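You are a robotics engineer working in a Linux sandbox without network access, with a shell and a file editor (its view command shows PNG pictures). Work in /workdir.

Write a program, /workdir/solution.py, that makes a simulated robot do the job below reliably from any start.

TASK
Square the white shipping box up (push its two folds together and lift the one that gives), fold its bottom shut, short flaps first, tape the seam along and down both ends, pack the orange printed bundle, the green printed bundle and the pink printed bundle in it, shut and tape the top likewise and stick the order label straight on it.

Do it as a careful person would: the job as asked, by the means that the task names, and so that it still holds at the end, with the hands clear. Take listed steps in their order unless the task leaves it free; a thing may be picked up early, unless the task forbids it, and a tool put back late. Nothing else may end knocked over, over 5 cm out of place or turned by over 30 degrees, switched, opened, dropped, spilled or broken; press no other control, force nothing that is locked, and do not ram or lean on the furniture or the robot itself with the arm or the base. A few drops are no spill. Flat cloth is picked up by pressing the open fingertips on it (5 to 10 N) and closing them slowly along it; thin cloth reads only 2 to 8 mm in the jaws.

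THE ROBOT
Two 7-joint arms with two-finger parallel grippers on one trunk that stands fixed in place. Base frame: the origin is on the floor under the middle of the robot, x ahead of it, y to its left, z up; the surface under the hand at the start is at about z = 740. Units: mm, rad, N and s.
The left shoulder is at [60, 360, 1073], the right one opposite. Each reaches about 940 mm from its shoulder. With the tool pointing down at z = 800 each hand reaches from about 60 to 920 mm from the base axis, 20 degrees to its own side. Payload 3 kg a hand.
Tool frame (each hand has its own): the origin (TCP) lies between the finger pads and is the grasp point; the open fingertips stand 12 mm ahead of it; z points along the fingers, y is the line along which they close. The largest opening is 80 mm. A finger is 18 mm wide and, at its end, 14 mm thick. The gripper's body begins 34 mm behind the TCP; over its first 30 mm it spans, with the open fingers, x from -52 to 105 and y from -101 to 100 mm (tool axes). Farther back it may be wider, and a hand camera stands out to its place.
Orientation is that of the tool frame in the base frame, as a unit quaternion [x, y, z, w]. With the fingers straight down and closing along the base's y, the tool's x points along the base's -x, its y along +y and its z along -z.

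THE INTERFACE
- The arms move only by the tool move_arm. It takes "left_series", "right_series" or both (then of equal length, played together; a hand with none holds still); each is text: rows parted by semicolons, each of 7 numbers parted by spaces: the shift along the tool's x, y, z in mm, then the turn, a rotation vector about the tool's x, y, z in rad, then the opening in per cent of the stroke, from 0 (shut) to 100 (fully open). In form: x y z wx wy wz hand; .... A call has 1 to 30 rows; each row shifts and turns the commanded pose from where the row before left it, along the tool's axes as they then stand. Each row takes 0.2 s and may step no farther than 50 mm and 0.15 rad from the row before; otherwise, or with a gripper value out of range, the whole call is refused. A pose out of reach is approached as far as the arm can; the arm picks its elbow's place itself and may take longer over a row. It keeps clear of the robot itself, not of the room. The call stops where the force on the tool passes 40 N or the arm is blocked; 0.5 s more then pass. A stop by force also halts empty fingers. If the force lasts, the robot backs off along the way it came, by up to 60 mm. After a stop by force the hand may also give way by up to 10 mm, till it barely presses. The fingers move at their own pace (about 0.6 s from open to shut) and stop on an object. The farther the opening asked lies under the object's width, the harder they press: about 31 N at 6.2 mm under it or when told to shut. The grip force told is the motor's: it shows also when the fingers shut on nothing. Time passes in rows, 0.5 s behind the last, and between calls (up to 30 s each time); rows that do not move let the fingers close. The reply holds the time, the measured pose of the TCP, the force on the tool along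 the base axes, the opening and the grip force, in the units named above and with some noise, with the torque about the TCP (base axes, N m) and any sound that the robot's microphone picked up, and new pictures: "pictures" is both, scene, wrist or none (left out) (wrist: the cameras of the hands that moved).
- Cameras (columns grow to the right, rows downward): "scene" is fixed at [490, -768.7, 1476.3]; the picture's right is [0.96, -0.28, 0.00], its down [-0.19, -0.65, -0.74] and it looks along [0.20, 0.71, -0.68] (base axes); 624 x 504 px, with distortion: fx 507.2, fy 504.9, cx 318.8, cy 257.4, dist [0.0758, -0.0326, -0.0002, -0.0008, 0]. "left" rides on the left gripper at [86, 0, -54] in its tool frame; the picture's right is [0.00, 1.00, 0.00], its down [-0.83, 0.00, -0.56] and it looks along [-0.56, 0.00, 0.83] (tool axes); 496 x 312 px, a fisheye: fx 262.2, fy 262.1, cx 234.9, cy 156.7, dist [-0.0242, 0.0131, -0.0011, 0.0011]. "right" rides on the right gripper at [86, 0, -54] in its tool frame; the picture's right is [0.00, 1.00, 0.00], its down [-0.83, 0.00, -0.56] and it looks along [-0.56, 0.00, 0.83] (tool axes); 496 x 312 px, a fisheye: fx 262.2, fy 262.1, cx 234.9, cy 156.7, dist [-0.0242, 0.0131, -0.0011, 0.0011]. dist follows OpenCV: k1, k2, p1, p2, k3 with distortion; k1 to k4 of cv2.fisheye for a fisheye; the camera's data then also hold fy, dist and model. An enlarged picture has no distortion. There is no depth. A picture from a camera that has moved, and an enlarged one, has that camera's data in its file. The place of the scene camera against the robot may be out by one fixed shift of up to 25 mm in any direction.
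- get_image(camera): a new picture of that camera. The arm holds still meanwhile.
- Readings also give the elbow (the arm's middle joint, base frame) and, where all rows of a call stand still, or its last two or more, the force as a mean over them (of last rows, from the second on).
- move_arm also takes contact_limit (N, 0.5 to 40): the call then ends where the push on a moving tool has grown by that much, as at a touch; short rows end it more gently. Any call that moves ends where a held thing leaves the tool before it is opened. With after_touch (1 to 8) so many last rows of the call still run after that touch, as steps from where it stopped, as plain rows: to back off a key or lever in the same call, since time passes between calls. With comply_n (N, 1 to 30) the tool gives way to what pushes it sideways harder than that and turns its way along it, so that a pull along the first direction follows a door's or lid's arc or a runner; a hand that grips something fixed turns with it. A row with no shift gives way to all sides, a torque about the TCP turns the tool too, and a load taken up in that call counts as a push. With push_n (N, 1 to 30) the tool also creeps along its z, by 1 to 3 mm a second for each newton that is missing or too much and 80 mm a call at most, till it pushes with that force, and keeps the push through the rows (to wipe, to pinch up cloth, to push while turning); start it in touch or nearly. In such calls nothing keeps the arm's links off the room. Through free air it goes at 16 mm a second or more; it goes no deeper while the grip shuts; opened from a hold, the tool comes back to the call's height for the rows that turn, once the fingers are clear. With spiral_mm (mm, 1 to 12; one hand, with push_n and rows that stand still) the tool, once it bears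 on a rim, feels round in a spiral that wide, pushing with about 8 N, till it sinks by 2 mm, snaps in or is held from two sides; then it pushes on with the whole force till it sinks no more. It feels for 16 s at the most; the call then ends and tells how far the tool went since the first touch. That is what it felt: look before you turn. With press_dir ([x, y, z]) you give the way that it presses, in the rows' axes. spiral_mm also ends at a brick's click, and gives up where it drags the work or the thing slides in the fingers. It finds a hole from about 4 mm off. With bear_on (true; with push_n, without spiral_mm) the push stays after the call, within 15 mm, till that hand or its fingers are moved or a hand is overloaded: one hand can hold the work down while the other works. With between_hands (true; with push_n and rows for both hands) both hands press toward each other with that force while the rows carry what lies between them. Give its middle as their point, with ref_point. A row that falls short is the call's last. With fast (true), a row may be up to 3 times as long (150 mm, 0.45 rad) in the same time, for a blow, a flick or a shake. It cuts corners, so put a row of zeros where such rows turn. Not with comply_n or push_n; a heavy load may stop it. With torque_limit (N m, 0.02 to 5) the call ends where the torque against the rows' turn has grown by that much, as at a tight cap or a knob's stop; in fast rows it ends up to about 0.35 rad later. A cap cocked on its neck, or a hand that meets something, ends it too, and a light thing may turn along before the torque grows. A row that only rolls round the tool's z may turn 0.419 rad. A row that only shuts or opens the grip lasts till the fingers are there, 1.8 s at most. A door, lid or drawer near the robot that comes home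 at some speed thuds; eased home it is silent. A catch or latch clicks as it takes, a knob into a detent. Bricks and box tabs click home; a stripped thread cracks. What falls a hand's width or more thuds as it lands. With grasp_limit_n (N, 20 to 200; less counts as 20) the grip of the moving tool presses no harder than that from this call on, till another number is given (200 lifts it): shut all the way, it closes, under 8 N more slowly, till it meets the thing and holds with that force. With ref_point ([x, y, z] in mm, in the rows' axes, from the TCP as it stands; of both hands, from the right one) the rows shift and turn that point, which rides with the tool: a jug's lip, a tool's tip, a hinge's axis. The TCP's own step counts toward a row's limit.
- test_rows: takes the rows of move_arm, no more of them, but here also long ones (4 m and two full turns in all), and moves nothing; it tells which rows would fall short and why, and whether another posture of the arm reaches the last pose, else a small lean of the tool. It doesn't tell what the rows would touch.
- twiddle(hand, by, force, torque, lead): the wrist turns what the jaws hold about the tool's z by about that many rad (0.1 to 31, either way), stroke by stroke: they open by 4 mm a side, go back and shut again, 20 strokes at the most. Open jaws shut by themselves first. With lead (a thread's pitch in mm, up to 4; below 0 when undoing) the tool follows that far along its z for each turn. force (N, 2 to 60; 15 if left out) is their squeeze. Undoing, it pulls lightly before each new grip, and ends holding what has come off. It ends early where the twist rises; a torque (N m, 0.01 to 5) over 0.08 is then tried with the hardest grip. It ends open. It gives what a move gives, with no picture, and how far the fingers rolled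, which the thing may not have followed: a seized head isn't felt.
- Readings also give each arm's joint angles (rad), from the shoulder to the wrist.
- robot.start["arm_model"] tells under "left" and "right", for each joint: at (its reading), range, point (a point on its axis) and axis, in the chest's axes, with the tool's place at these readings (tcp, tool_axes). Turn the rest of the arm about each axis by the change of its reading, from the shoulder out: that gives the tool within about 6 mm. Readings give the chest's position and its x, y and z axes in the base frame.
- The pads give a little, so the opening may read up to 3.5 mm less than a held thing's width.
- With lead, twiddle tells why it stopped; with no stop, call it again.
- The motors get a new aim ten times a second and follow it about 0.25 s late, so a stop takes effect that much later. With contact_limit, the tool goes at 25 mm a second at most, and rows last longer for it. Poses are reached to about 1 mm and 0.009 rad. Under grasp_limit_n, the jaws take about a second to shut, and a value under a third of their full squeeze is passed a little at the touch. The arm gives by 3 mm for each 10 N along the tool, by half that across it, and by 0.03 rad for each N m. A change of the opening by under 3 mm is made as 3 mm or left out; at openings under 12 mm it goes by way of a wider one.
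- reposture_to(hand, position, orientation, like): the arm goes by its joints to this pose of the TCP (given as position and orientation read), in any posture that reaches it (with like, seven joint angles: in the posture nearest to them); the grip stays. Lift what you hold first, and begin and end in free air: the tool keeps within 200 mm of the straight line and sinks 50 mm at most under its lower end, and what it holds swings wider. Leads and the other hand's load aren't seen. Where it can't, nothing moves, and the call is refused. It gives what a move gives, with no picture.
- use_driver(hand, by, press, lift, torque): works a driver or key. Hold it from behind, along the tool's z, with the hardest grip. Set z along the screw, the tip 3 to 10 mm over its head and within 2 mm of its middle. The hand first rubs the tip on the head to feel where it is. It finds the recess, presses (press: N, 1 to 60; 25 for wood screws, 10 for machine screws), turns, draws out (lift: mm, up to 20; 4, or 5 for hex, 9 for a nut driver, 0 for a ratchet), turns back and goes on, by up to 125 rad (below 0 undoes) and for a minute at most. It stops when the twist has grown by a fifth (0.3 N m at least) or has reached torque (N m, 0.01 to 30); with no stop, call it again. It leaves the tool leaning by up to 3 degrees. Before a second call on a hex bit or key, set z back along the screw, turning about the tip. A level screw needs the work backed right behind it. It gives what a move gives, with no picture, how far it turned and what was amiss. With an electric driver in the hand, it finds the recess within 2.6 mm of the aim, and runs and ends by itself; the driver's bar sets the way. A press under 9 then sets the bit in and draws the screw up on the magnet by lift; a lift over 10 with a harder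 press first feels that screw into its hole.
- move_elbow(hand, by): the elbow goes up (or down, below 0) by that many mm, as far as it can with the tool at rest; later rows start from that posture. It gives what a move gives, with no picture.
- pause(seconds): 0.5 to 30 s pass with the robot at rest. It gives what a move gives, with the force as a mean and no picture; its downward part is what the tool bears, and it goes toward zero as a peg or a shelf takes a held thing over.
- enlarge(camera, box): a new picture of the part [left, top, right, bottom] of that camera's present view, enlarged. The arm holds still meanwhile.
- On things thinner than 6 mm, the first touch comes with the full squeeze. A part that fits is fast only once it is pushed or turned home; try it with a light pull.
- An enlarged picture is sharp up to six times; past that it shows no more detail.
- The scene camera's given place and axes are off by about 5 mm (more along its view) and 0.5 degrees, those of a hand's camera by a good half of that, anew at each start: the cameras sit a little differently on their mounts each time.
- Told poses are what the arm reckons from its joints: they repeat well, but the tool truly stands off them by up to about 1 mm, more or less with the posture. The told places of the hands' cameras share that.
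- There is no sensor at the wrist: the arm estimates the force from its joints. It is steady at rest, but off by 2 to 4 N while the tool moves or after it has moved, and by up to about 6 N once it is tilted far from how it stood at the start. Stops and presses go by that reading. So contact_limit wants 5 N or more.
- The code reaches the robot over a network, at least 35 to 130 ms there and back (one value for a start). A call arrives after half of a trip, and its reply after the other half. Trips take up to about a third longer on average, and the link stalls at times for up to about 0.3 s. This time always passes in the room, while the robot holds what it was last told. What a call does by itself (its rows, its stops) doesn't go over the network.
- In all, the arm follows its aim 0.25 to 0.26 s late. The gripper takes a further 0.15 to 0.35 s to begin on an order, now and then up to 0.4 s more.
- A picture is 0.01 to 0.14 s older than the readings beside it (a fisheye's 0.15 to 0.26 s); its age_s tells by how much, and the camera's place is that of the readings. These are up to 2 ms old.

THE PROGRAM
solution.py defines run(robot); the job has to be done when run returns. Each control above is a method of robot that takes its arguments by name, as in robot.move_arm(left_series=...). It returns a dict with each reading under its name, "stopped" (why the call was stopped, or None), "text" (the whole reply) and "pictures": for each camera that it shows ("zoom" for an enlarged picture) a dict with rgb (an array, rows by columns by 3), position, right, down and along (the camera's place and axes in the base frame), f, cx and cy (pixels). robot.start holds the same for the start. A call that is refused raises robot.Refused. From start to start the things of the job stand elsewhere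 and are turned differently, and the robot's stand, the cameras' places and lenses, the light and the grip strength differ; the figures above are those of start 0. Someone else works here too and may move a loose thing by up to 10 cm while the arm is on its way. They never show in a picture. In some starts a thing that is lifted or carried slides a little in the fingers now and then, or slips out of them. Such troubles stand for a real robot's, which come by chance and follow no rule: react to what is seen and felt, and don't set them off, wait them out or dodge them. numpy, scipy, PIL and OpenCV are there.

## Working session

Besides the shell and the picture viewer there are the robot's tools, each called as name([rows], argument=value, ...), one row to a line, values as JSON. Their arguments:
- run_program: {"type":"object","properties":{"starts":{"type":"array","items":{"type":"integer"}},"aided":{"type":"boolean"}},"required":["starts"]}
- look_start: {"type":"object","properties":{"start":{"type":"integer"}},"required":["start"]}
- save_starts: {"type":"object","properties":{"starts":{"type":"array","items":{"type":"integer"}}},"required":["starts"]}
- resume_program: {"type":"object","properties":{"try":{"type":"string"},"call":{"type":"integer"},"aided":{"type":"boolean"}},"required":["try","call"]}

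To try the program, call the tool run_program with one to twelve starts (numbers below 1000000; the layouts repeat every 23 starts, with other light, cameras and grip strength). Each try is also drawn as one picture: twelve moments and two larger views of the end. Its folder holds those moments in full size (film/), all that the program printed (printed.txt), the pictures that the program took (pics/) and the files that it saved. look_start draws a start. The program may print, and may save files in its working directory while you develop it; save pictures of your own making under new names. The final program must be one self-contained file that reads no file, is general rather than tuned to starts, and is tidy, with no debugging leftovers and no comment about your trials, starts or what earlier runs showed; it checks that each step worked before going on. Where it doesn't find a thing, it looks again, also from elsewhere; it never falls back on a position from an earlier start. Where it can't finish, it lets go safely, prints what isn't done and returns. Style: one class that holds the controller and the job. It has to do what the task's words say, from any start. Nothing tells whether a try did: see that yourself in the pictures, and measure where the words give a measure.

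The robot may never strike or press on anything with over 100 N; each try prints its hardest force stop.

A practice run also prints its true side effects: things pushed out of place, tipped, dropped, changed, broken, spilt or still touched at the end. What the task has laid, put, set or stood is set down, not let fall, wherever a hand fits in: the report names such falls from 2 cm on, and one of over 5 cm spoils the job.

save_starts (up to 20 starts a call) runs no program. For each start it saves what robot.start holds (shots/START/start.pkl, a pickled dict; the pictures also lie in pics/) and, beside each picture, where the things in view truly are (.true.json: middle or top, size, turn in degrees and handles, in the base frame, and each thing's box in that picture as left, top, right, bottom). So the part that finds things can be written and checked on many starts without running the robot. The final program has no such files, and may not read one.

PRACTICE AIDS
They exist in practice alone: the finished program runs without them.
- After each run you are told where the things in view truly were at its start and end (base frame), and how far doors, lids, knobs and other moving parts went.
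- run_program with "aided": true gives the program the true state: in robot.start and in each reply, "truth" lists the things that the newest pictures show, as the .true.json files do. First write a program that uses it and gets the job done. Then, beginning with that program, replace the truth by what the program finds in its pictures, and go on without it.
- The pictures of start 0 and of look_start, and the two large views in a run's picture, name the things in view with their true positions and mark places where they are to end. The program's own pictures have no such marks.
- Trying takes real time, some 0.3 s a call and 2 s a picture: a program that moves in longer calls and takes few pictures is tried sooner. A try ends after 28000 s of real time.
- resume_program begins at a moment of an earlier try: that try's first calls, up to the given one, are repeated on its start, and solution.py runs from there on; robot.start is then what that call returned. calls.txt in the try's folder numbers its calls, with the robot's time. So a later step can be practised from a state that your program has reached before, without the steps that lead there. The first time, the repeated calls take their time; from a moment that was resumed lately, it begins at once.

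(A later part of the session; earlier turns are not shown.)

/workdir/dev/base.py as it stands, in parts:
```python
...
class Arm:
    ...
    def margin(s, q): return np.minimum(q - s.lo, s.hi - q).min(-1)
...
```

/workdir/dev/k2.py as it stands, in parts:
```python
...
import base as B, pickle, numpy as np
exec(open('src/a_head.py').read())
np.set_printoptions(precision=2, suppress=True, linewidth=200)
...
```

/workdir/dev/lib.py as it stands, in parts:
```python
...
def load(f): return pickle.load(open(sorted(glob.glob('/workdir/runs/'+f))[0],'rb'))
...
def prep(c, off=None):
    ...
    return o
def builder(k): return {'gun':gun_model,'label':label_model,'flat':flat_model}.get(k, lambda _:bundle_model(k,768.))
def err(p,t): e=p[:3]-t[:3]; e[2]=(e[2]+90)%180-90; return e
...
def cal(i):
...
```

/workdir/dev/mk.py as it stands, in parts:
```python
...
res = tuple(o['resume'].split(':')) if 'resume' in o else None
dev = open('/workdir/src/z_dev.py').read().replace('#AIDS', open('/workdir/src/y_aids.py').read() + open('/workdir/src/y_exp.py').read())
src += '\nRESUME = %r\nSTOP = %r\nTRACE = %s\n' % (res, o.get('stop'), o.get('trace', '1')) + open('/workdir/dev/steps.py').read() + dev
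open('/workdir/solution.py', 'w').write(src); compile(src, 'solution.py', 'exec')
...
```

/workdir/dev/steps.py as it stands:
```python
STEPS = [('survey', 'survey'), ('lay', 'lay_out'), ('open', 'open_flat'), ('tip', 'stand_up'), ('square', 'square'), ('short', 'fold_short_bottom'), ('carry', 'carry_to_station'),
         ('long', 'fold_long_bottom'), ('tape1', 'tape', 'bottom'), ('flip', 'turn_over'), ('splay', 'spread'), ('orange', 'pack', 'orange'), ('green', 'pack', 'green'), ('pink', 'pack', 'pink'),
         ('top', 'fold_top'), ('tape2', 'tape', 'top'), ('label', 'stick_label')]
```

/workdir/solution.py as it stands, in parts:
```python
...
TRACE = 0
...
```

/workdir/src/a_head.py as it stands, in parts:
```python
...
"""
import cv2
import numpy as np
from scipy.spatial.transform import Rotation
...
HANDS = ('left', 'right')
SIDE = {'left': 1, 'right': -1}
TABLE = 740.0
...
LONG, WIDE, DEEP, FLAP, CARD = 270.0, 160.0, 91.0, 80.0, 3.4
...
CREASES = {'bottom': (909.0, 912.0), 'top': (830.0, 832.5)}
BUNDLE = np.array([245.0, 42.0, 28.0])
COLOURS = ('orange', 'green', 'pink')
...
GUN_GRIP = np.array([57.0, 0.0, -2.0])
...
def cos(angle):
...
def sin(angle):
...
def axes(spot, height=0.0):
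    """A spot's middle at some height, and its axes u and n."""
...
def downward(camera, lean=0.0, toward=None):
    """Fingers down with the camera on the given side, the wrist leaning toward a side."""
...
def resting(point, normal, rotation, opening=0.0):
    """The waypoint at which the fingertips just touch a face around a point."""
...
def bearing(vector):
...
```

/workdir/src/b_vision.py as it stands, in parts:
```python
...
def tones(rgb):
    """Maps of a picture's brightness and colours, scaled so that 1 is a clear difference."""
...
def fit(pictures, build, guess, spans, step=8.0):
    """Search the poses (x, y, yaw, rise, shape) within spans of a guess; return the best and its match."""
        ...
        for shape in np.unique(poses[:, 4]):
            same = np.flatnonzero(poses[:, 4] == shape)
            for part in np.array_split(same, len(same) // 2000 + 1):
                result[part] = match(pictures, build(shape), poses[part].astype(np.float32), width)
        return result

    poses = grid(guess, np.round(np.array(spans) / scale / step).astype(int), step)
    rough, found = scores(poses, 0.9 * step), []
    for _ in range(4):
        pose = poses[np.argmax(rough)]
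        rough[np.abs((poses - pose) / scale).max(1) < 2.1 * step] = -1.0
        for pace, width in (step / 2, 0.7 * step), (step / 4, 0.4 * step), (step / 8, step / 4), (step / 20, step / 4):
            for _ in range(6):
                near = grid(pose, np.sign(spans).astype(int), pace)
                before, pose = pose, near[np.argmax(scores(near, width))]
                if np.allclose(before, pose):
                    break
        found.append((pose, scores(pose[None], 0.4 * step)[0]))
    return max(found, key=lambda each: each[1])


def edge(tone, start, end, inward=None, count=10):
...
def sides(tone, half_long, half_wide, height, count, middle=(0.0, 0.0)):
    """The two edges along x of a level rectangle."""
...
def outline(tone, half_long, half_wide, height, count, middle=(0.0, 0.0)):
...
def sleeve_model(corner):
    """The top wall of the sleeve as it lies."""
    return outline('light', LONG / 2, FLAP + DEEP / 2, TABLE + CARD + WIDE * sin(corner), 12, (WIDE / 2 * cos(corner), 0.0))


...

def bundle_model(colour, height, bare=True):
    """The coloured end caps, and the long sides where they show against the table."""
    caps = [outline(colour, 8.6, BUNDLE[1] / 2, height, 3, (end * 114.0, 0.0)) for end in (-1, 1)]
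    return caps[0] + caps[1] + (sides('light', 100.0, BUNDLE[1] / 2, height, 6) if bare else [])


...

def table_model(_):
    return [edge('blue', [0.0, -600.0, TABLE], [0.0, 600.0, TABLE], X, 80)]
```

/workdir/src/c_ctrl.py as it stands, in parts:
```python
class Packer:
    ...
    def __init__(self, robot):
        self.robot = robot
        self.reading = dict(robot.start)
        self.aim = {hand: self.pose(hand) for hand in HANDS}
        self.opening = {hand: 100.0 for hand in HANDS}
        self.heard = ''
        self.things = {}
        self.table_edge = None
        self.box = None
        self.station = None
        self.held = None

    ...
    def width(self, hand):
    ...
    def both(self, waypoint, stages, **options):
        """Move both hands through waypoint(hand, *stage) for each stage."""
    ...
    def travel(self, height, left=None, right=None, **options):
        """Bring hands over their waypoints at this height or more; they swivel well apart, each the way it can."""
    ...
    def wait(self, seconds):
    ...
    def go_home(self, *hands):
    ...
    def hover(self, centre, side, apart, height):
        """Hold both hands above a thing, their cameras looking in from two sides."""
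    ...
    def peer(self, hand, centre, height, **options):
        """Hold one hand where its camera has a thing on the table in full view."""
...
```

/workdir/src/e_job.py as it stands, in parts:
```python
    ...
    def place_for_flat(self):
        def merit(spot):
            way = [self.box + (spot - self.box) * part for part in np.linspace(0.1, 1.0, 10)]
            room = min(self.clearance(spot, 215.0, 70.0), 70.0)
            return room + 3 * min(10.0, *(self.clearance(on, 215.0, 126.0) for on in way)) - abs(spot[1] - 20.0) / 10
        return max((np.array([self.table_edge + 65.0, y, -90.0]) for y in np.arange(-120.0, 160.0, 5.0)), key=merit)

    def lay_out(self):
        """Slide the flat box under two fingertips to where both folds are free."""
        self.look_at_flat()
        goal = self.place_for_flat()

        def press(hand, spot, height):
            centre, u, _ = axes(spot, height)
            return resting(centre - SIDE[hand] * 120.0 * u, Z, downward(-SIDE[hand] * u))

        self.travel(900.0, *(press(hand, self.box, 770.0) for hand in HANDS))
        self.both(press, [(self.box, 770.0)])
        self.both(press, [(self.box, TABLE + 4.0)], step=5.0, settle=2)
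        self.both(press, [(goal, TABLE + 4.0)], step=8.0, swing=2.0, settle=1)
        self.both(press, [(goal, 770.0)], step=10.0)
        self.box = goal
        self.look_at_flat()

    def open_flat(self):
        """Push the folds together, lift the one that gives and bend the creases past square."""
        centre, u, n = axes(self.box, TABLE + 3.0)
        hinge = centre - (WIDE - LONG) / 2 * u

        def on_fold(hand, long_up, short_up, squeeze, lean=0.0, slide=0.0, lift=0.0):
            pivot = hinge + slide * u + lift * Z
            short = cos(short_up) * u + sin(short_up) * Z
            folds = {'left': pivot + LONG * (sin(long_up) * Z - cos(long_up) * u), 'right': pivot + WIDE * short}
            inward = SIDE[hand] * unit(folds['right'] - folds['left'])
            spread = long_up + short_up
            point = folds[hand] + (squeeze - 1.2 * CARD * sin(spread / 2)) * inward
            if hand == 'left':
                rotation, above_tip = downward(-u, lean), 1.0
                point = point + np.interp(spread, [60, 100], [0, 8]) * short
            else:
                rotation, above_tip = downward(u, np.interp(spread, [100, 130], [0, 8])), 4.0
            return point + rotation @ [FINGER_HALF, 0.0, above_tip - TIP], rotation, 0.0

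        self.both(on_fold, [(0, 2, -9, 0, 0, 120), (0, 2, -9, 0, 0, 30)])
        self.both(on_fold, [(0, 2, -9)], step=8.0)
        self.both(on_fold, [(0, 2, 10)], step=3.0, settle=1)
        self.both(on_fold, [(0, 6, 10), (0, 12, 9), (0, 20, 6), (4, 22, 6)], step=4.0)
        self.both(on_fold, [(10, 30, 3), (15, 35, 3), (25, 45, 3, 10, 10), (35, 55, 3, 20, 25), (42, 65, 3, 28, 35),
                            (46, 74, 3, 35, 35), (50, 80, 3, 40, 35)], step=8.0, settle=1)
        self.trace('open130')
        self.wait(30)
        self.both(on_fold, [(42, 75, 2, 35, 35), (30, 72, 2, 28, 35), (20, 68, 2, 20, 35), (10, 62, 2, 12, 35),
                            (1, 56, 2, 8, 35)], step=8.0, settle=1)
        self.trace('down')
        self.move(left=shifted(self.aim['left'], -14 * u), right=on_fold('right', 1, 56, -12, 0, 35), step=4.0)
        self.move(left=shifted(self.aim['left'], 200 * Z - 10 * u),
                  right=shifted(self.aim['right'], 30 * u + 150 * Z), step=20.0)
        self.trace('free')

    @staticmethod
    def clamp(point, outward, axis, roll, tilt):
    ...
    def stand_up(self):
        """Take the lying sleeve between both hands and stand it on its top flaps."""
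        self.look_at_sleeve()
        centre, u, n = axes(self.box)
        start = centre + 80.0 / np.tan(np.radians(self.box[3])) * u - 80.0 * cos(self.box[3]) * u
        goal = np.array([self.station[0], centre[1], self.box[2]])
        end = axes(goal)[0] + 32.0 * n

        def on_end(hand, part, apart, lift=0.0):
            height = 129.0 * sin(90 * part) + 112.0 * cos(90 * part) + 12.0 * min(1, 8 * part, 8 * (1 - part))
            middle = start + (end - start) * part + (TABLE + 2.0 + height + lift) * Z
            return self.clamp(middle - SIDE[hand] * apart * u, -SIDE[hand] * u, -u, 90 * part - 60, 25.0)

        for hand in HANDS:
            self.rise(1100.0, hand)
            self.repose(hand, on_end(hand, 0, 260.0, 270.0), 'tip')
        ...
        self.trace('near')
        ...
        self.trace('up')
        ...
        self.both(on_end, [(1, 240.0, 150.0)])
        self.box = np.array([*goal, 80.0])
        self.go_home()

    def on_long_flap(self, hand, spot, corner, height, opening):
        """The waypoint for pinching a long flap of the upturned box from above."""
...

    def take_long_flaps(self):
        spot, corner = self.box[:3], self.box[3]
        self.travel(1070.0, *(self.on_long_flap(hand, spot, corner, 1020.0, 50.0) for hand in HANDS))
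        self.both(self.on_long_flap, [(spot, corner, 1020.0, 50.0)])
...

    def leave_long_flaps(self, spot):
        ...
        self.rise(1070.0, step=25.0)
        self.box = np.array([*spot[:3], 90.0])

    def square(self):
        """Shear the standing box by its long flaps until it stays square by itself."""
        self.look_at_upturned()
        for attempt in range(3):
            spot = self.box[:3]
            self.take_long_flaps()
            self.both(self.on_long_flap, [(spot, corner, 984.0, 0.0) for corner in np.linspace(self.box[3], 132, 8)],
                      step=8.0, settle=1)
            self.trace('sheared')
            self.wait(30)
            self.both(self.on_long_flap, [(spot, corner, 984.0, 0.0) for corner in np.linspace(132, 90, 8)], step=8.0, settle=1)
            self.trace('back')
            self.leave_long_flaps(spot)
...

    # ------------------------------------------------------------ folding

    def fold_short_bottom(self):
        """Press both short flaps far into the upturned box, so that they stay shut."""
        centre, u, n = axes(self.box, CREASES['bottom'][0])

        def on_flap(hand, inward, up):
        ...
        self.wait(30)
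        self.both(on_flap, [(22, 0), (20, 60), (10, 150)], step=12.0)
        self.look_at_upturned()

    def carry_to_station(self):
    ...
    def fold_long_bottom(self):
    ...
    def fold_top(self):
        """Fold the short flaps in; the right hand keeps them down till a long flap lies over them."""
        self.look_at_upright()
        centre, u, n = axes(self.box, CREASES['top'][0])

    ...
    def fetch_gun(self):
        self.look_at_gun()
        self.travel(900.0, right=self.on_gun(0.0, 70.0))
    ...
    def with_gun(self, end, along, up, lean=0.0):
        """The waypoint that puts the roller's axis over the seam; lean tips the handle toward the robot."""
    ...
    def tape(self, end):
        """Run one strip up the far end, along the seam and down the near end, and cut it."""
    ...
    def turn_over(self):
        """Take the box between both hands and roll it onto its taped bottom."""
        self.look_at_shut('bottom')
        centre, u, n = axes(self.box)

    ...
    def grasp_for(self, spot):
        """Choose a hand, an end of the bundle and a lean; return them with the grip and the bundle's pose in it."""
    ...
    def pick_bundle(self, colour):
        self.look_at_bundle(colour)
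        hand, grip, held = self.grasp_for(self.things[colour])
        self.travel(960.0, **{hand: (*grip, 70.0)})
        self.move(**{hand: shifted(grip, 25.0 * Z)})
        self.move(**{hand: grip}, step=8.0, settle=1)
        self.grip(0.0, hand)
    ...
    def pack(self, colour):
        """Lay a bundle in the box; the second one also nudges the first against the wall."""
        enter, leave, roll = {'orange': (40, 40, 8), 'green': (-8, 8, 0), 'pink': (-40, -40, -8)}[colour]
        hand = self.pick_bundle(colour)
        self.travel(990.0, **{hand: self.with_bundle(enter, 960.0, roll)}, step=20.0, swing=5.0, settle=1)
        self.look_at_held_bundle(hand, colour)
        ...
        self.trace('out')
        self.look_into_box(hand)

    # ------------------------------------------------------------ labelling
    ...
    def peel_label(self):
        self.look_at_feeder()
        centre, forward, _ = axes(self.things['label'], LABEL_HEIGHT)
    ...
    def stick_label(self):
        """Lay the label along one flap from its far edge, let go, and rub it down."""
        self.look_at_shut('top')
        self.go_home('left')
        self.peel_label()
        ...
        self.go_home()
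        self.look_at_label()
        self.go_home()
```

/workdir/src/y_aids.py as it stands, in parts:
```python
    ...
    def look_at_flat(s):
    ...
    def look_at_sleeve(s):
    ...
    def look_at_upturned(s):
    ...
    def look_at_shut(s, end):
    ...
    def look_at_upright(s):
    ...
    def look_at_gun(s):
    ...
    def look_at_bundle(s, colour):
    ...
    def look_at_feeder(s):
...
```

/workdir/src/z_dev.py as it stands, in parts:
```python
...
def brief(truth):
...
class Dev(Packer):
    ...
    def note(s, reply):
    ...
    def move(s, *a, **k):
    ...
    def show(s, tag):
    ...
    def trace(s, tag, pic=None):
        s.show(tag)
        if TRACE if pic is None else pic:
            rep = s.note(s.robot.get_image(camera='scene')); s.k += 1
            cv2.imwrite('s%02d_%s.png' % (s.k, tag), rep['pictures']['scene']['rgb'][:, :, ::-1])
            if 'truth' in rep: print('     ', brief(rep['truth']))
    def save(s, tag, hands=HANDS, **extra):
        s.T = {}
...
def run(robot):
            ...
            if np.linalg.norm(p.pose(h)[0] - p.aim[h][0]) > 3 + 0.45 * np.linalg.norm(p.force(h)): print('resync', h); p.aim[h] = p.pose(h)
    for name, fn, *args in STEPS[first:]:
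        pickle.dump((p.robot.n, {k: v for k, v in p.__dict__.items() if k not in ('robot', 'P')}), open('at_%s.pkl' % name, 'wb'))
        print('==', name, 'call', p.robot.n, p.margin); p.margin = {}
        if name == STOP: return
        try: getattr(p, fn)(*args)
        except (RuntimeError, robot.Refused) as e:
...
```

View /workdir/pics/m.png

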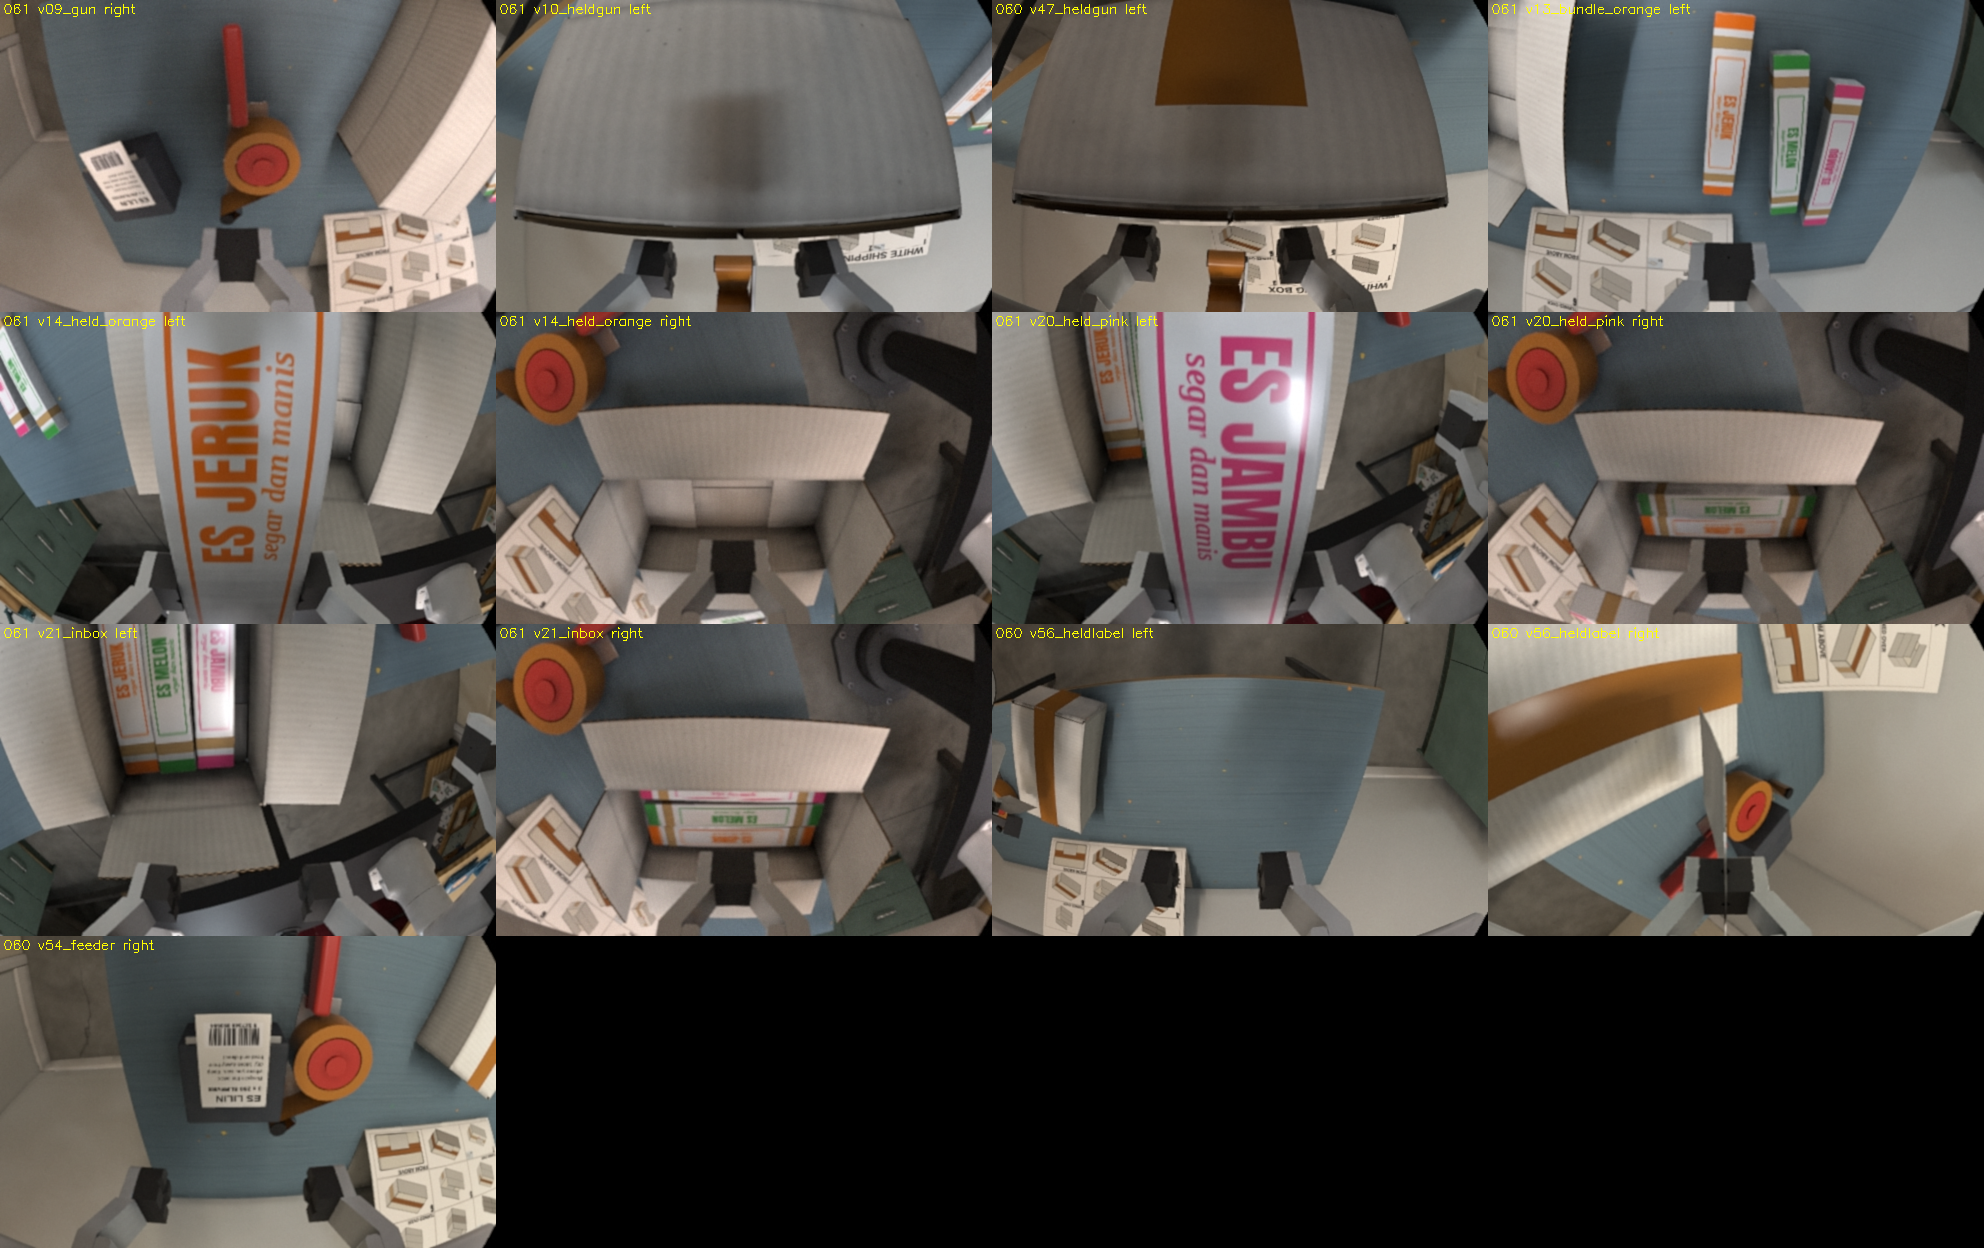

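```bash
cd /workdir; python3 - <<'E'
import re
def sub(f, a, b, n=1):
    s=open(f).read(); assert s.count(a)>=1, (f,a); open(f,'w').write(s.replace(a,b) if n==0 else s.replace(a,b,n))
sub('src/b_vision.py','''    """The top wall of the sleeve as it lies."""
    return outline('light', LONG / 2, FLAP + DEEP / 2, TABLE + CARD + WIDE * sin(corner), 12, (WIDE / 2 * cos(corner), 0.0))
''','''    """The top wall of the sleeve as it lies, and the end wall that leans away from the left hand."""
    slope, half = cos(corner) * X + sin(corner) * Z, (FLAP + DEEP / 2) * Y
    foot = (TABLE + CARD) * Z - (LONG + WIDE * cos(corner)) / 2 * X
    return (outline('light', LONG / 2, half[1], foot[2] + WIDE * slope[2], 12, (WIDE / 2 * slope[0], 0.0))
            + [edge('light', foot + side * half, foot + side * half + WIDE * slope, -side * Y, 6) for side in (-1, 1)]
            + [edge('light', foot - half, foot + half, slope, 8)])
''')
sub('src/b_vision.py','''def table_model(_):
    return [edge('blue', [0.0, -600.0, TABLE], [0.0, 600.0, TABLE], X, 80)]

''','''def table_model(_):
    return [edge('blue', [0.0, -600.0, TABLE], [0.0, 600.0, TABLE], X, 80)]


def tape_model(height):
    return [edge('orange', [-130.0, aside, height], [130.0, aside, height], count=13) for aside in (-12.0, 12.0)]


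# The states of the box: model, its shape and the shape's span, least match, and the hands' height for a look.
STATES = {
    'flat': (flat_model, 0.0, 0.0, 0.6, 1030.0),
    'sleeve': (sleeve_model, 72.0, 30.0, 0.45, 1100.0),
    'upturned': (upturned_model, 90.0, 20.0, 0.33, 1170.0),
    'half shut': (half_shut_model, 0.0, 0.0, 0.55, 1170.0),
    'bottom shut': (shut_model, CREASES['bottom'][1] + CARD / 2, 0.0, 0.6, 1100.0),
    'upright': (upright_model, 0.0, 0.0, 0.33, 1090.0),
    'spread': (spread_model, 78.0, 12.0, 0.55, 1090.0),
    'top shut': (shut_model, CREASES['top'][1] + CARD / 2, 0.0, 0.65, 1020.0),
}
# The things on the table: model, least match, and the middle and spans of where they may lie.
THINGS = {
    'gun': (gun_model, 0.55, (700.0, -340.0, 0.0), (180.0, 240.0, 45.0)),
    'label': (label_model, 0.5, (800.0, -520.0, 0.0), (220.0, 220.0, 45.0)),
    **{colour: (partial(bundle_model, colour, TABLE + BUNDLE[2]), 0.4, (770.0, 230.0, 0.0), (230.0, 470.0, 90.0))
       for colour in COLOURS},
}


''')
sub('src/b_vision.py','''def bundle_model(colour, height, bare=True):
    """The coloured end caps, and the long sides where they show against the table."""
    caps = [outline(colour, 8.6, BUNDLE[1] / 2, height, 3, (end * 114.0, 0.0)) for end in (-1, 1)]
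    return caps[0] + caps[1] + (sides('light', 100.0, BUNDLE[1] / 2, height, 6) if bare else [])
''','''def packed_model(colour, height, _):
    """A bundle's coloured end caps."""
    caps = [outline(colour, 8.6, BUNDLE[1] / 2, height, 3, (end * 114.0, 0.0)) for end in (-1, 1)]
    return caps[0] + caps[1]


def bundle_model(colour, height, _):
    return packed_model(colour, height, _) + sides('light', 100.0, BUNDLE[1] / 2, height, 6)
''')
sub('src/a_head.py','import cv2\n','from functools import partial\n\nimport cv2\n')
sub('src/c_ctrl.py','''        self.things = {}
        self.table_edge = None
        self.box = None
''','''        self.mounts = {hand: np.zeros(3) for hand in HANDS}
        self.pictures = []
        self.things = {}
        self.table_edge = None
        self.box = None
        self.corner = None
        self.state = 'flat'
''')
open('src/d_look.py','w').write('''    # ------------------------------------------------------------ looking

    def look(self, *hands):
        """Take new pictures with these hands."""
        self.pictures = []
        for hand in hands or HANDS:
            picture = self.note(self.robot.get_image(camera=hand))['pictures'][hand]
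            place = picture['position'] + self.mounts[hand] @ [picture['right'], picture['down'], picture['along']]
            self.pictures.append({**picture, 'position': place, 'tones': tones(picture['rgb'])})

    def find(self, model, spot, spans, step=8.0, shape=(0.0, 0.0)):
        """Fit a model to the last pictures; return its spot, its shape and how well it matches."""
        pose, quality = fit(self.pictures, model, [*spot, 0.0, shape[0]], [*spans, 0.0, shape[1]], step)
        return pose[:3], pose[4], quality

    def calibrate(self, hand):
        """Find how the camera sits on its mount from where it sees the open fingers."""
        self.look(hand)
        place, rotation = self.pose(hand)
        guess = [*place[:2], bearing(-rotation[:, 0]), place[2], self.width(hand)]
        pose, quality = fit(self.pictures, pads_model, guess, [10.0, 10.0, 0.0, 10.0, 0.0], 2.0)
        if quality > 0.7:
            self.mounts[hand] += [self.pictures[0][axis] @ (place - pose[[0, 1, 3]]) for axis in ('right', 'down', 'along')]

    def search(self, *names):
        """Look over the whole table, from one place after another, until these things are found."""
        missing = list(names)
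        for ahead, aside, height in (520.0, 300.0, 1130.0), (620.0, 180.0, 1080.0), (600.0, 450.0, 1060.0):
            self.travel(height, *(([ahead, SIDE[hand] * aside, height], downward(-X)) for hand in HANDS), settle=1)
            self.look()
            for name in list(missing):
                model, least, middle, spans = THINGS[name]
                spot, _, quality = self.find(model, middle, spans)
                if quality >= least:
                    self.things[name] = spot
                    missing.remove(name)
            if not missing:
                return
        raise RuntimeError('not found: ' + ', '.join(missing))

    def survey(self):
        """Find everything, and choose where between the gun and the bundles the box is to stand."""
        for hand in HANDS:
            self.calibrate(hand)
        self.go_home()
        self.search(*THINGS)
        self.table_edge = self.find(table_model, (550.0, 0.0, 0.0), (90.0, 0.0, 0.0))[0][0]
        self.box = self.find(flat_model, (720.0, 0.0, -90.0), (130.0, 220.0, 28.0), 12.0)[0]
        beside = [self.things[colour][1] for colour in COLOURS if self.things[colour][1] > self.box[1] + 100.0]
        self.station = np.array([self.table_edge + 127.0, (self.things['gun'][1] + min(beside + [400.0]) - 29.0) / 2, -20.0])
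        self.look_at_box('flat')

    def look_at(self, name, hand, height):
        """Find a thing on the table anew from right above it, following it if it has been moved."""
        model, least, _, spans = THINGS[name]
        for _ in range(4):
            guess = self.things[name]
            self.peer(hand, axes(guess)[0] + 50.0 * (name == 'gun') * X, height)
            self.look(hand)
            spot, _, quality = self.find(model, guess, (120.0, 120.0, spans[2]))
            if quality < least:
                self.go_home(hand)
                self.search(name)
                continue
            self.things[name] = spot
            if np.linalg.norm((spot - guess)[:2]) < 40.0:
                return
        raise RuntimeError('not found: ' + name)

    def look_at_box(self, *states):
        """Find the box from above, and which of these states it is in."""
        height, wider = max(STATES[state][4] for state in states), 0.0
        for _ in range(4):
            centre, u, n = axes(self.box)
            side, apart = (-u, 160.0) if self.box[2] < -55.0 else (n, 85.0)
            self.hover(centre, side, apart + 20.0 * wider, min(1190.0, height + 40.0 * wider))
            self.look()
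            found = []
            for state in states:
                model, *shape, least, _ = STATES[state]
                spans = np.array([110.0, 110.0, 16.0]) + wider * np.array([30.0, 30.0, 12.0])
                spot, corner, quality = self.find(model, self.box, spans, 10.0, shape)
                if quality >= least:
                    found.append((quality, state, spot, corner))
            if not found:
                wider += 1.0
                continue
            _, self.state, self.box, self.corner = max(found, key=lambda each: each[0])
            if np.linalg.norm(self.box[:2] - centre[:2]) < 50.0:
                return
        raise RuntimeError('the box is not seen as ' + ' or '.join(states))

''')
s=open('src/e_job.py').read()
s=s.replace('self.table_edge + 65.0','self.table_edge + 77.0')
s=s.replace('''        self.look_at_flat()
        goal = self.place_for_flat()

        def press(hand, spot, height):
            centre, u, _ = axes(spot, height)
            return resting(centre - SIDE[hand] * 120.0 * u, Z, downward(-SIDE[hand] * u))

        self.travel(900.0, *(press(hand, self.box, 770.0) for hand in HANDS))
        self.both(press, [(self.box, 770.0)])
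        self.both(press, [(self.box, TABLE + 4.0)], step=5.0, settle=2)
        self.both(press, [(goal, TABLE + 4.0)], step=8.0, swing=2.0, settle=1)
        self.both(press, [(goal, 770.0)], step=10.0)
        self.box = goal
        self.look_at_flat()
''','''        def press(hand, spot, height):
            centre, u, _ = axes(spot, height)
            return resting(centre - SIDE[hand] * 120.0 * u, Z, downward(-SIDE[hand] * u))

        for _ in range(4):
            goal = self.place_for_flat()
            if np.all(np.abs(self.box - goal) < [12.0, 20.0, 3.0]):
                return
            self.travel(900.0, *(press(hand, self.box, 770.0) for hand in HANDS))
            self.both(press, [(self.box, 770.0)])
            self.both(press, [(self.box, TABLE + 4.0)], step=5.0, settle=2)
            self.both(press, [(goal, TABLE + 4.0)], step=8.0, swing=2.0, settle=1)
            self.both(press, [(goal, 770.0)], step=10.0)
            self.box = goal
            self.look_at_box('flat')
        raise RuntimeError('the flat box does not slide into place')
''')
s=s.replace('''past square."""
        centre, u, n = axes(self.box, TABLE + 3.0)''','''past square."""
        self.lay_out()
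        centre, u, n = axes(self.box, TABLE + 3.0)''')
s=s.replace("np.interp(spread, [100, 130], [0, 8])","np.interp(spread, [100, 142], [0, 13])")
s=s.replace("(46, 74, 3, 35, 35), (50, 80, 3, 40, 35)], step","(46, 74, 3, 35, 35), (50, 80, 3, 40, 35), (55, 87, 3, 47, 35)], step")
s=s.replace("self.both(on_fold, [(42, 75, 2, 35, 35), (30, 72, 2, 28, 35), (20, 68, 2, 20, 35), (10, 62, 2, 12, 35),\n                            (1, 56, 2, 8, 35)]","self.both(on_fold, [(49, 84, 2, 41, 35), (42, 81, 2, 35, 35), (30, 77, 2, 28, 35), (20, 73, 2, 20, 35),\n                            (10, 69, 2, 12, 35), (1, 65, 2, 8, 35)]")
s=s.replace("on_fold('right', 1, 56, -12, 0, 35)","on_fold('right', 1, 65, -12, 0, 35)")
s=s.replace("        self.trace('free')\n","        self.trace('free')\n        self.box = np.array([*(hinge - 70.0 * u)[:2], self.box[2]])\n")
s=s.replace("        self.look_at_sleeve()\n","")
s=s.replace("80.0 / np.tan(np.radians(self.box[3])) * u - 80.0 * cos(self.box[3]) * u","80.0 * (1 / sin(self.corner) - 1) * cos(self.corner) * u")
s=s.replace("self.box = np.array([*goal, 80.0])","self.box = goal")
s=s.replace("spot, corner = self.box[:3], self.box[3]\n","spot = self.box\n").replace("def take_long_flaps(self):","def take_long_flaps(self, corner):")
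s=s.replace("self.box = np.array([*spot[:3], 90.0])","self.box = spot")
a=s.index("        self.look_at_upturned()\n        for attempt"); b=s.index("    # ------------------------------------------------------------ folding")
s=s[:a]+'''        def shear(*corners):
            self.both(self.on_long_flap, [(self.box, corner, 984.0, 0.0) for corner in np.linspace(*corners, 8)],
                      step=8.0, settle=1)

        for attempt in range(4):
            if abs(self.corner - 90.0) < 3.0:
                return
            farthest = 132.0 if attempt and self.corner < 90.0 else self.corner
            self.take_long_flaps(self.corner)
            shear(self.corner, farthest)
            self.wait(30 if attempt else 1)
            shear(farthest, 90.0)
            self.leave_long_flaps(self.box)
            self.look_at_box('upturned')
        raise RuntimeError('the box does not stay square')

'''+s[b:]
s=s.replace('''stay shut."""
        centre, u, n''','''stay shut."""
        self.square()
        centre, u, n''')
s=s.replace("(10, 150)], step=12.0)\n        self.look_at_upturned()\n","(10, 150)], step=12.0)\n")
s=s.replace('''        self.take_long_flaps()
        start = self.box[:3]
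        self.both(self.on_long_flap, [(start + (self.station - start) * part, 90.0, 984.0, 0.0)
                                      for part in np.linspace(0, 1, 15)], step=20.0)
        self.leave_long_flaps(self.station)
        self.look_at_upturned()
''','''        for _ in range(4):
            if np.all(np.abs(self.box - self.station) < [15.0, 15.0, 4.0]):
                return
            self.take_long_flaps(90.0)
            self.both(self.on_long_flap, [(spot, 90.0, 984.0, 0.0) for spot in np.linspace(self.box, self.station, 15)], step=20.0)
            self.leave_long_flaps(self.station.copy())
            self.look_at_box('half shut')
        raise RuntimeError('the box does not get to its place')
''')
s=s.replace("        self.look_at_upright()\n","")
s=s.replace("self.look_at_gun()","self.look_at('gun', 'right', 1030.0)")
s=s.replace("        self.look_at_shut('bottom')\n","").replace("        self.look_at_shut('top')\n","")
s=s.replace("self.look_at_feeder()","self.look_at('label', 'right', 1020.0)")
s=s.replace("        self.look_at_bundle(colour)\n","        self.look_at(colour, 'left' if self.things[colour][1] > 0.0 else 'right', 1000.0)\n")
s=s.replace("        hand = self.pick_bundle(colour)\n","        self.go_home()\n        hand = self.pick_bundle(colour)\n")
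s=s.replace("        hand, grip, held = self.grasp_for(self.things[colour])\n","        hand, grip, held = self.grasp_for(self.things[colour])\n        if hand != ('left' if self.things[colour][1] > 0.0 else 'right'):\n            self.go_home()\n")
s=s.replace("        self.look_into_box(hand)\n","        self.look_at_box('spread')\n        self.look_into_box(colour)\n")
s=s.replace("""        self.look_at_label()
        self.go_home()
""","""        self.look_at_box('top shut')
        self.look_at_label()
        self.go_home()

    # ------------------------------------------------------------ the job

    def advance(self, step, result):
        \"\"\"Do a step, and again while the box is still seen as it was before.\"\"\"
        before = self.state
        for _ in range(3):
            step()
            self.look_at_box(result, before)
            if self.state == result:
                return
        raise RuntimeError('the box is still ' + before)
""")
open('src/e_job.py','w').write(s)
open('dev/steps.py','w').write('''STEPS = [('survey', lambda s: s.survey()), ('open', lambda s: s.advance(s.open_flat, 'sleeve')), ('tip', lambda s: s.advance(s.stand_up, 'upturned')),
         ('short', lambda s: s.advance(s.fold_short_bottom, 'half shut')), ('carry', lambda s: s.carry_to_station()), ('long', lambda s: s.fold_long_bottom()),
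         ('tape1', lambda s: (s.tape('bottom'), s.look_at_box('bottom shut'))), ('flip', lambda s: s.advance(s.turn_over, 'upright')), ('splay', lambda s: s.advance(s.spread, 'spread')),
         ('orange', lambda s: s.pack('orange')), ('green', lambda s: s.pack('green')), ('pink', lambda s: s.pack('pink')),
         ('top', lambda s: s.fold_top()), ('tape2', lambda s: (s.tape('top'), s.look_at_box('top shut'))), ('label', lambda s: s.stick_label())]
''')
open('src/y_aids.py','w').write('''    def look(s, *hands):
        s.T = {}; super().look(*hands); s.k += 1; s.log = []
        import sys; tag = sys._getframe(1).f_code.co_name.replace('look_at_', '')
        pickle.dump(dict(pictures={h: {k: v for k, v in p.items() if k != 'tones'} for h, p in zip(hands or HANDS, s.pictures)}, truth=s.T, held=s.held, things=s.things,
                         reading={k: v for k, v in s.reading.items() if k not in ('pictures', 'arm_model')}, box=s.box), open('v%02d_%s.pkl' % (s.k, tag), 'wb'))
    def find(s, *a, **k):
        r = super().find(*a, **k); s.log.append('%.2f' % r[2]); return r
    def true_corner(s):
        for n, k in (('left wall', 1), ('right wall', 1), ('back wall', -1)):
            t = s.T.get('white shipping box ' + n)
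            if t: return t['now'] if k > 0 else 180 - t['now']
    def err(s, name):
        t = s.T.get({'gun': 'red tape gun', 'label': 'order label'}.get(name, name + ' printed bundle'))
        if not t: return s.things[name].round()
        e = s.things[name] - [*(t['handles'][0] if name == 'gun' else t['centre'])[:2], t['yaw'] + 90 * (name == 'label')]; e[2] = (e[2] + 90) % 180 - 90
        return 'e%s' % e.round().astype(int)
    def search(s, *names):
        try: super().search(*names)
        finally: print('   search v%d' % s.k, *s.log, *[s.err(n) for n in names if n in s.things])
    def look_at(s, name, *a):
        g = s.things[name].copy()
        try: super().look_at(name, *a)
        finally: print('   %s v%d' % (name, s.k), *s.log, s.err(name), 'MOVED %s' % (s.things[name] - g) if np.abs(s.things[name] - g)[:2].max() > 12 else '')
    def look_at_box(s, *states):
        g = s.box.copy()
        try: super().look_at_box(*states)
        finally: print('   %s v%d' % (s.state, s.k), *s.log, s.box, 'd%s' % (s.box - g).round().astype(int), 'c%.0f' % (s.corner or 0), s.true_corner() if s.state in ('sleeve', 'upturned', 'half shut') else '', brief(s.T.values()) if s.state in ('half shut', 'spread') and 0 else '')
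    def look_at_held_gun(s, end):
        s.move(right=s.with_gun(end, 150, 45), step=15., swing=5., settle=1); s.look('left'); s.gun_in_hand()
    def gun_in_hand(s):
        t = s.T.get('red tape gun')
        if t:
            p, R = s.pose('right'); Q = s.held[1].T @ R.T; print('   gun in hand', Q @ (np.array(t['handles'][0]) - p) + GUN_GRIP, Q @ (np.array(t['centre']) - p) + GUN_GRIP)
    def look_at_held_bundle(s, hand, colour):
        s.look(hand); p, R = s.pose(hand); t = s.T.get(colour + ' printed bundle')
        if t: print('   in hand', R.T @ (np.array(t['centre']) - p) - s.held[0], t['tilt'])
    def look_at_held_label(s):
        s.look('right')
    def look_at_label(s):
        t = s.T.get('order label'); c, u, n = axes(s.box)
        if t: print('   label at', round((t['centre'] - c) @ u), round((t['centre'] - c) @ n), t['centre'][2], t['yaw'] + 90 - s.box[2], t['tilt'])
    def look_into_box(s, colour):
        c, u, n = axes(s.box)
        print('    ', [(t['name'][0], round((t['centre'] - c) @ u), round((t['centre'] - c) @ n), t['centre'][2], round(t['yaw'] - s.box[2]), t['tilt']) for t in s.T.values() if 'bundle' in t['name'] and np.linalg.norm((t['centre'] - c)[:2]) < 150])''')
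s=open('src/z_dev.py').read()
a=s.index("    def save(s, tag"); b=s.index("#AIDS"); s=s[:a]+s[b:]
s=s.replace("for name, fn, *args in STEPS[first:]","for name, fn in STEPS[first:]").replace("getattr(p, fn)(*args)","fn(p)").replace("('robot', 'P')","('robot', 'pictures')")
s=s.replace("""        s.show(tag)
        if TRACE if pic is None else pic:
""","""        if TRACE or pic: s.show(tag)
        if TRACE > 1 if pic is None else pic:
""")
s=s.replace("print('==', name, 'call', p.robot.n, p.margin); p.margin = {}","print('==', name, p.robot.n, *['%s%s' % (h[0], m) for h, m in p.margin.items() if m[0] < 0.1]); p.margin = {}")
open('src/z_dev.py','w').write(s)
s=open('dev/lib.py').read()
s=s.replace("lambda _:bundle_model(k,768.)","lambda _:bundle_model(k,768.,0)"); s=re.sub(r"STATES=.*\n","",s); open('dev/lib.py','w').write(s)
E
python3 dev/mk.py trace=0; cd dev; cat > t11.py <<'E'
from lib import *
for r,i,f,t in [('061_start2',2,'v*sleeve*',[610,-15.4,-90]),('061_start3',3,'v*sleeve*',[606,-64.7,-90]),('050_start0',0,'v*sleeve*',[608,-7.1,-90]),('050_start0',0,'v03*',[608,-7.1,-90])]:
    d=load(r+'/'+f); P=[prep(d['pictures'][h],cal(i)[h][0]) for h in HANDS]; t0=time.time()
    print(r,f,fit(P,sleeve_model,[t[0]+23,t[1]-31,t[2]+4,0,72],[110,110,16,0,30],10),fit(P,flat_model,[t[0]+23,t[1]-31,t[2]+4,0,0],[110,110,16,0,0],10)[1], d['box'], time.time()-t0)
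E
python3 t11.py; grep -n "sleeve\|flat" ../runs/061_start[23]/printed.txt
```

```text
061_start2 v*sleeve* (array([607.75, -20.15, -90.11,   0.  ,  64.88]), np.float64(0.6729016584508559)) 0.2993638912836711 [606. -20. -90.] 1.4534597396850586
061_start3 v*sleeve* (array([603.5 , -68.7 , -90.03,   0.  ,  58.25]), np.float64(0.6590809541590074)) 0.35987067222595215 [606. -64. -90.] 1.4299325942993164
050_start0 v*sleeve* (array([608.5 , -11.1 , -90.11,   0.  ,  66.25]), np.float64(0.6528797710643095)) 0.312220831712087 [607. -10. -90.] 1.219583511352539
050_start0 v03* (array([644.25, -36.35, -90.03,   0.  ,  42.12]), np.float64(0.2574448024525362)) 0.8306294849940709 [606. -10. -90.] 1.19638991355896
../runs/061_start2/printed.txt:4:   flat [720.8 -17.  -93. ]
../runs/061_start2/printed.txt:5:   flat [606. -20. -90.]
../runs/061_start2/printed.txt:11:   sleeve [610.  -15.4 -90.   61.3]
../runs/061_start3/printed.txt:4:   flat [674.4 -31.3 -89. ]
../runs/061_start3/printed.txt:5:   flat [606. -64. -90.]
../runs/061_start3/printed.txt:11:   sleeve [606.  -64.7 -90.   55.2]
```

```bash
cd /workdir; sed -i 's/foot = (TABLE + CARD) \* Z/foot = (TABLE + 2 * CARD) * Z/' src/b_vision.py; python3 dev/mk.py trace=0
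```

```text
(no output)
```

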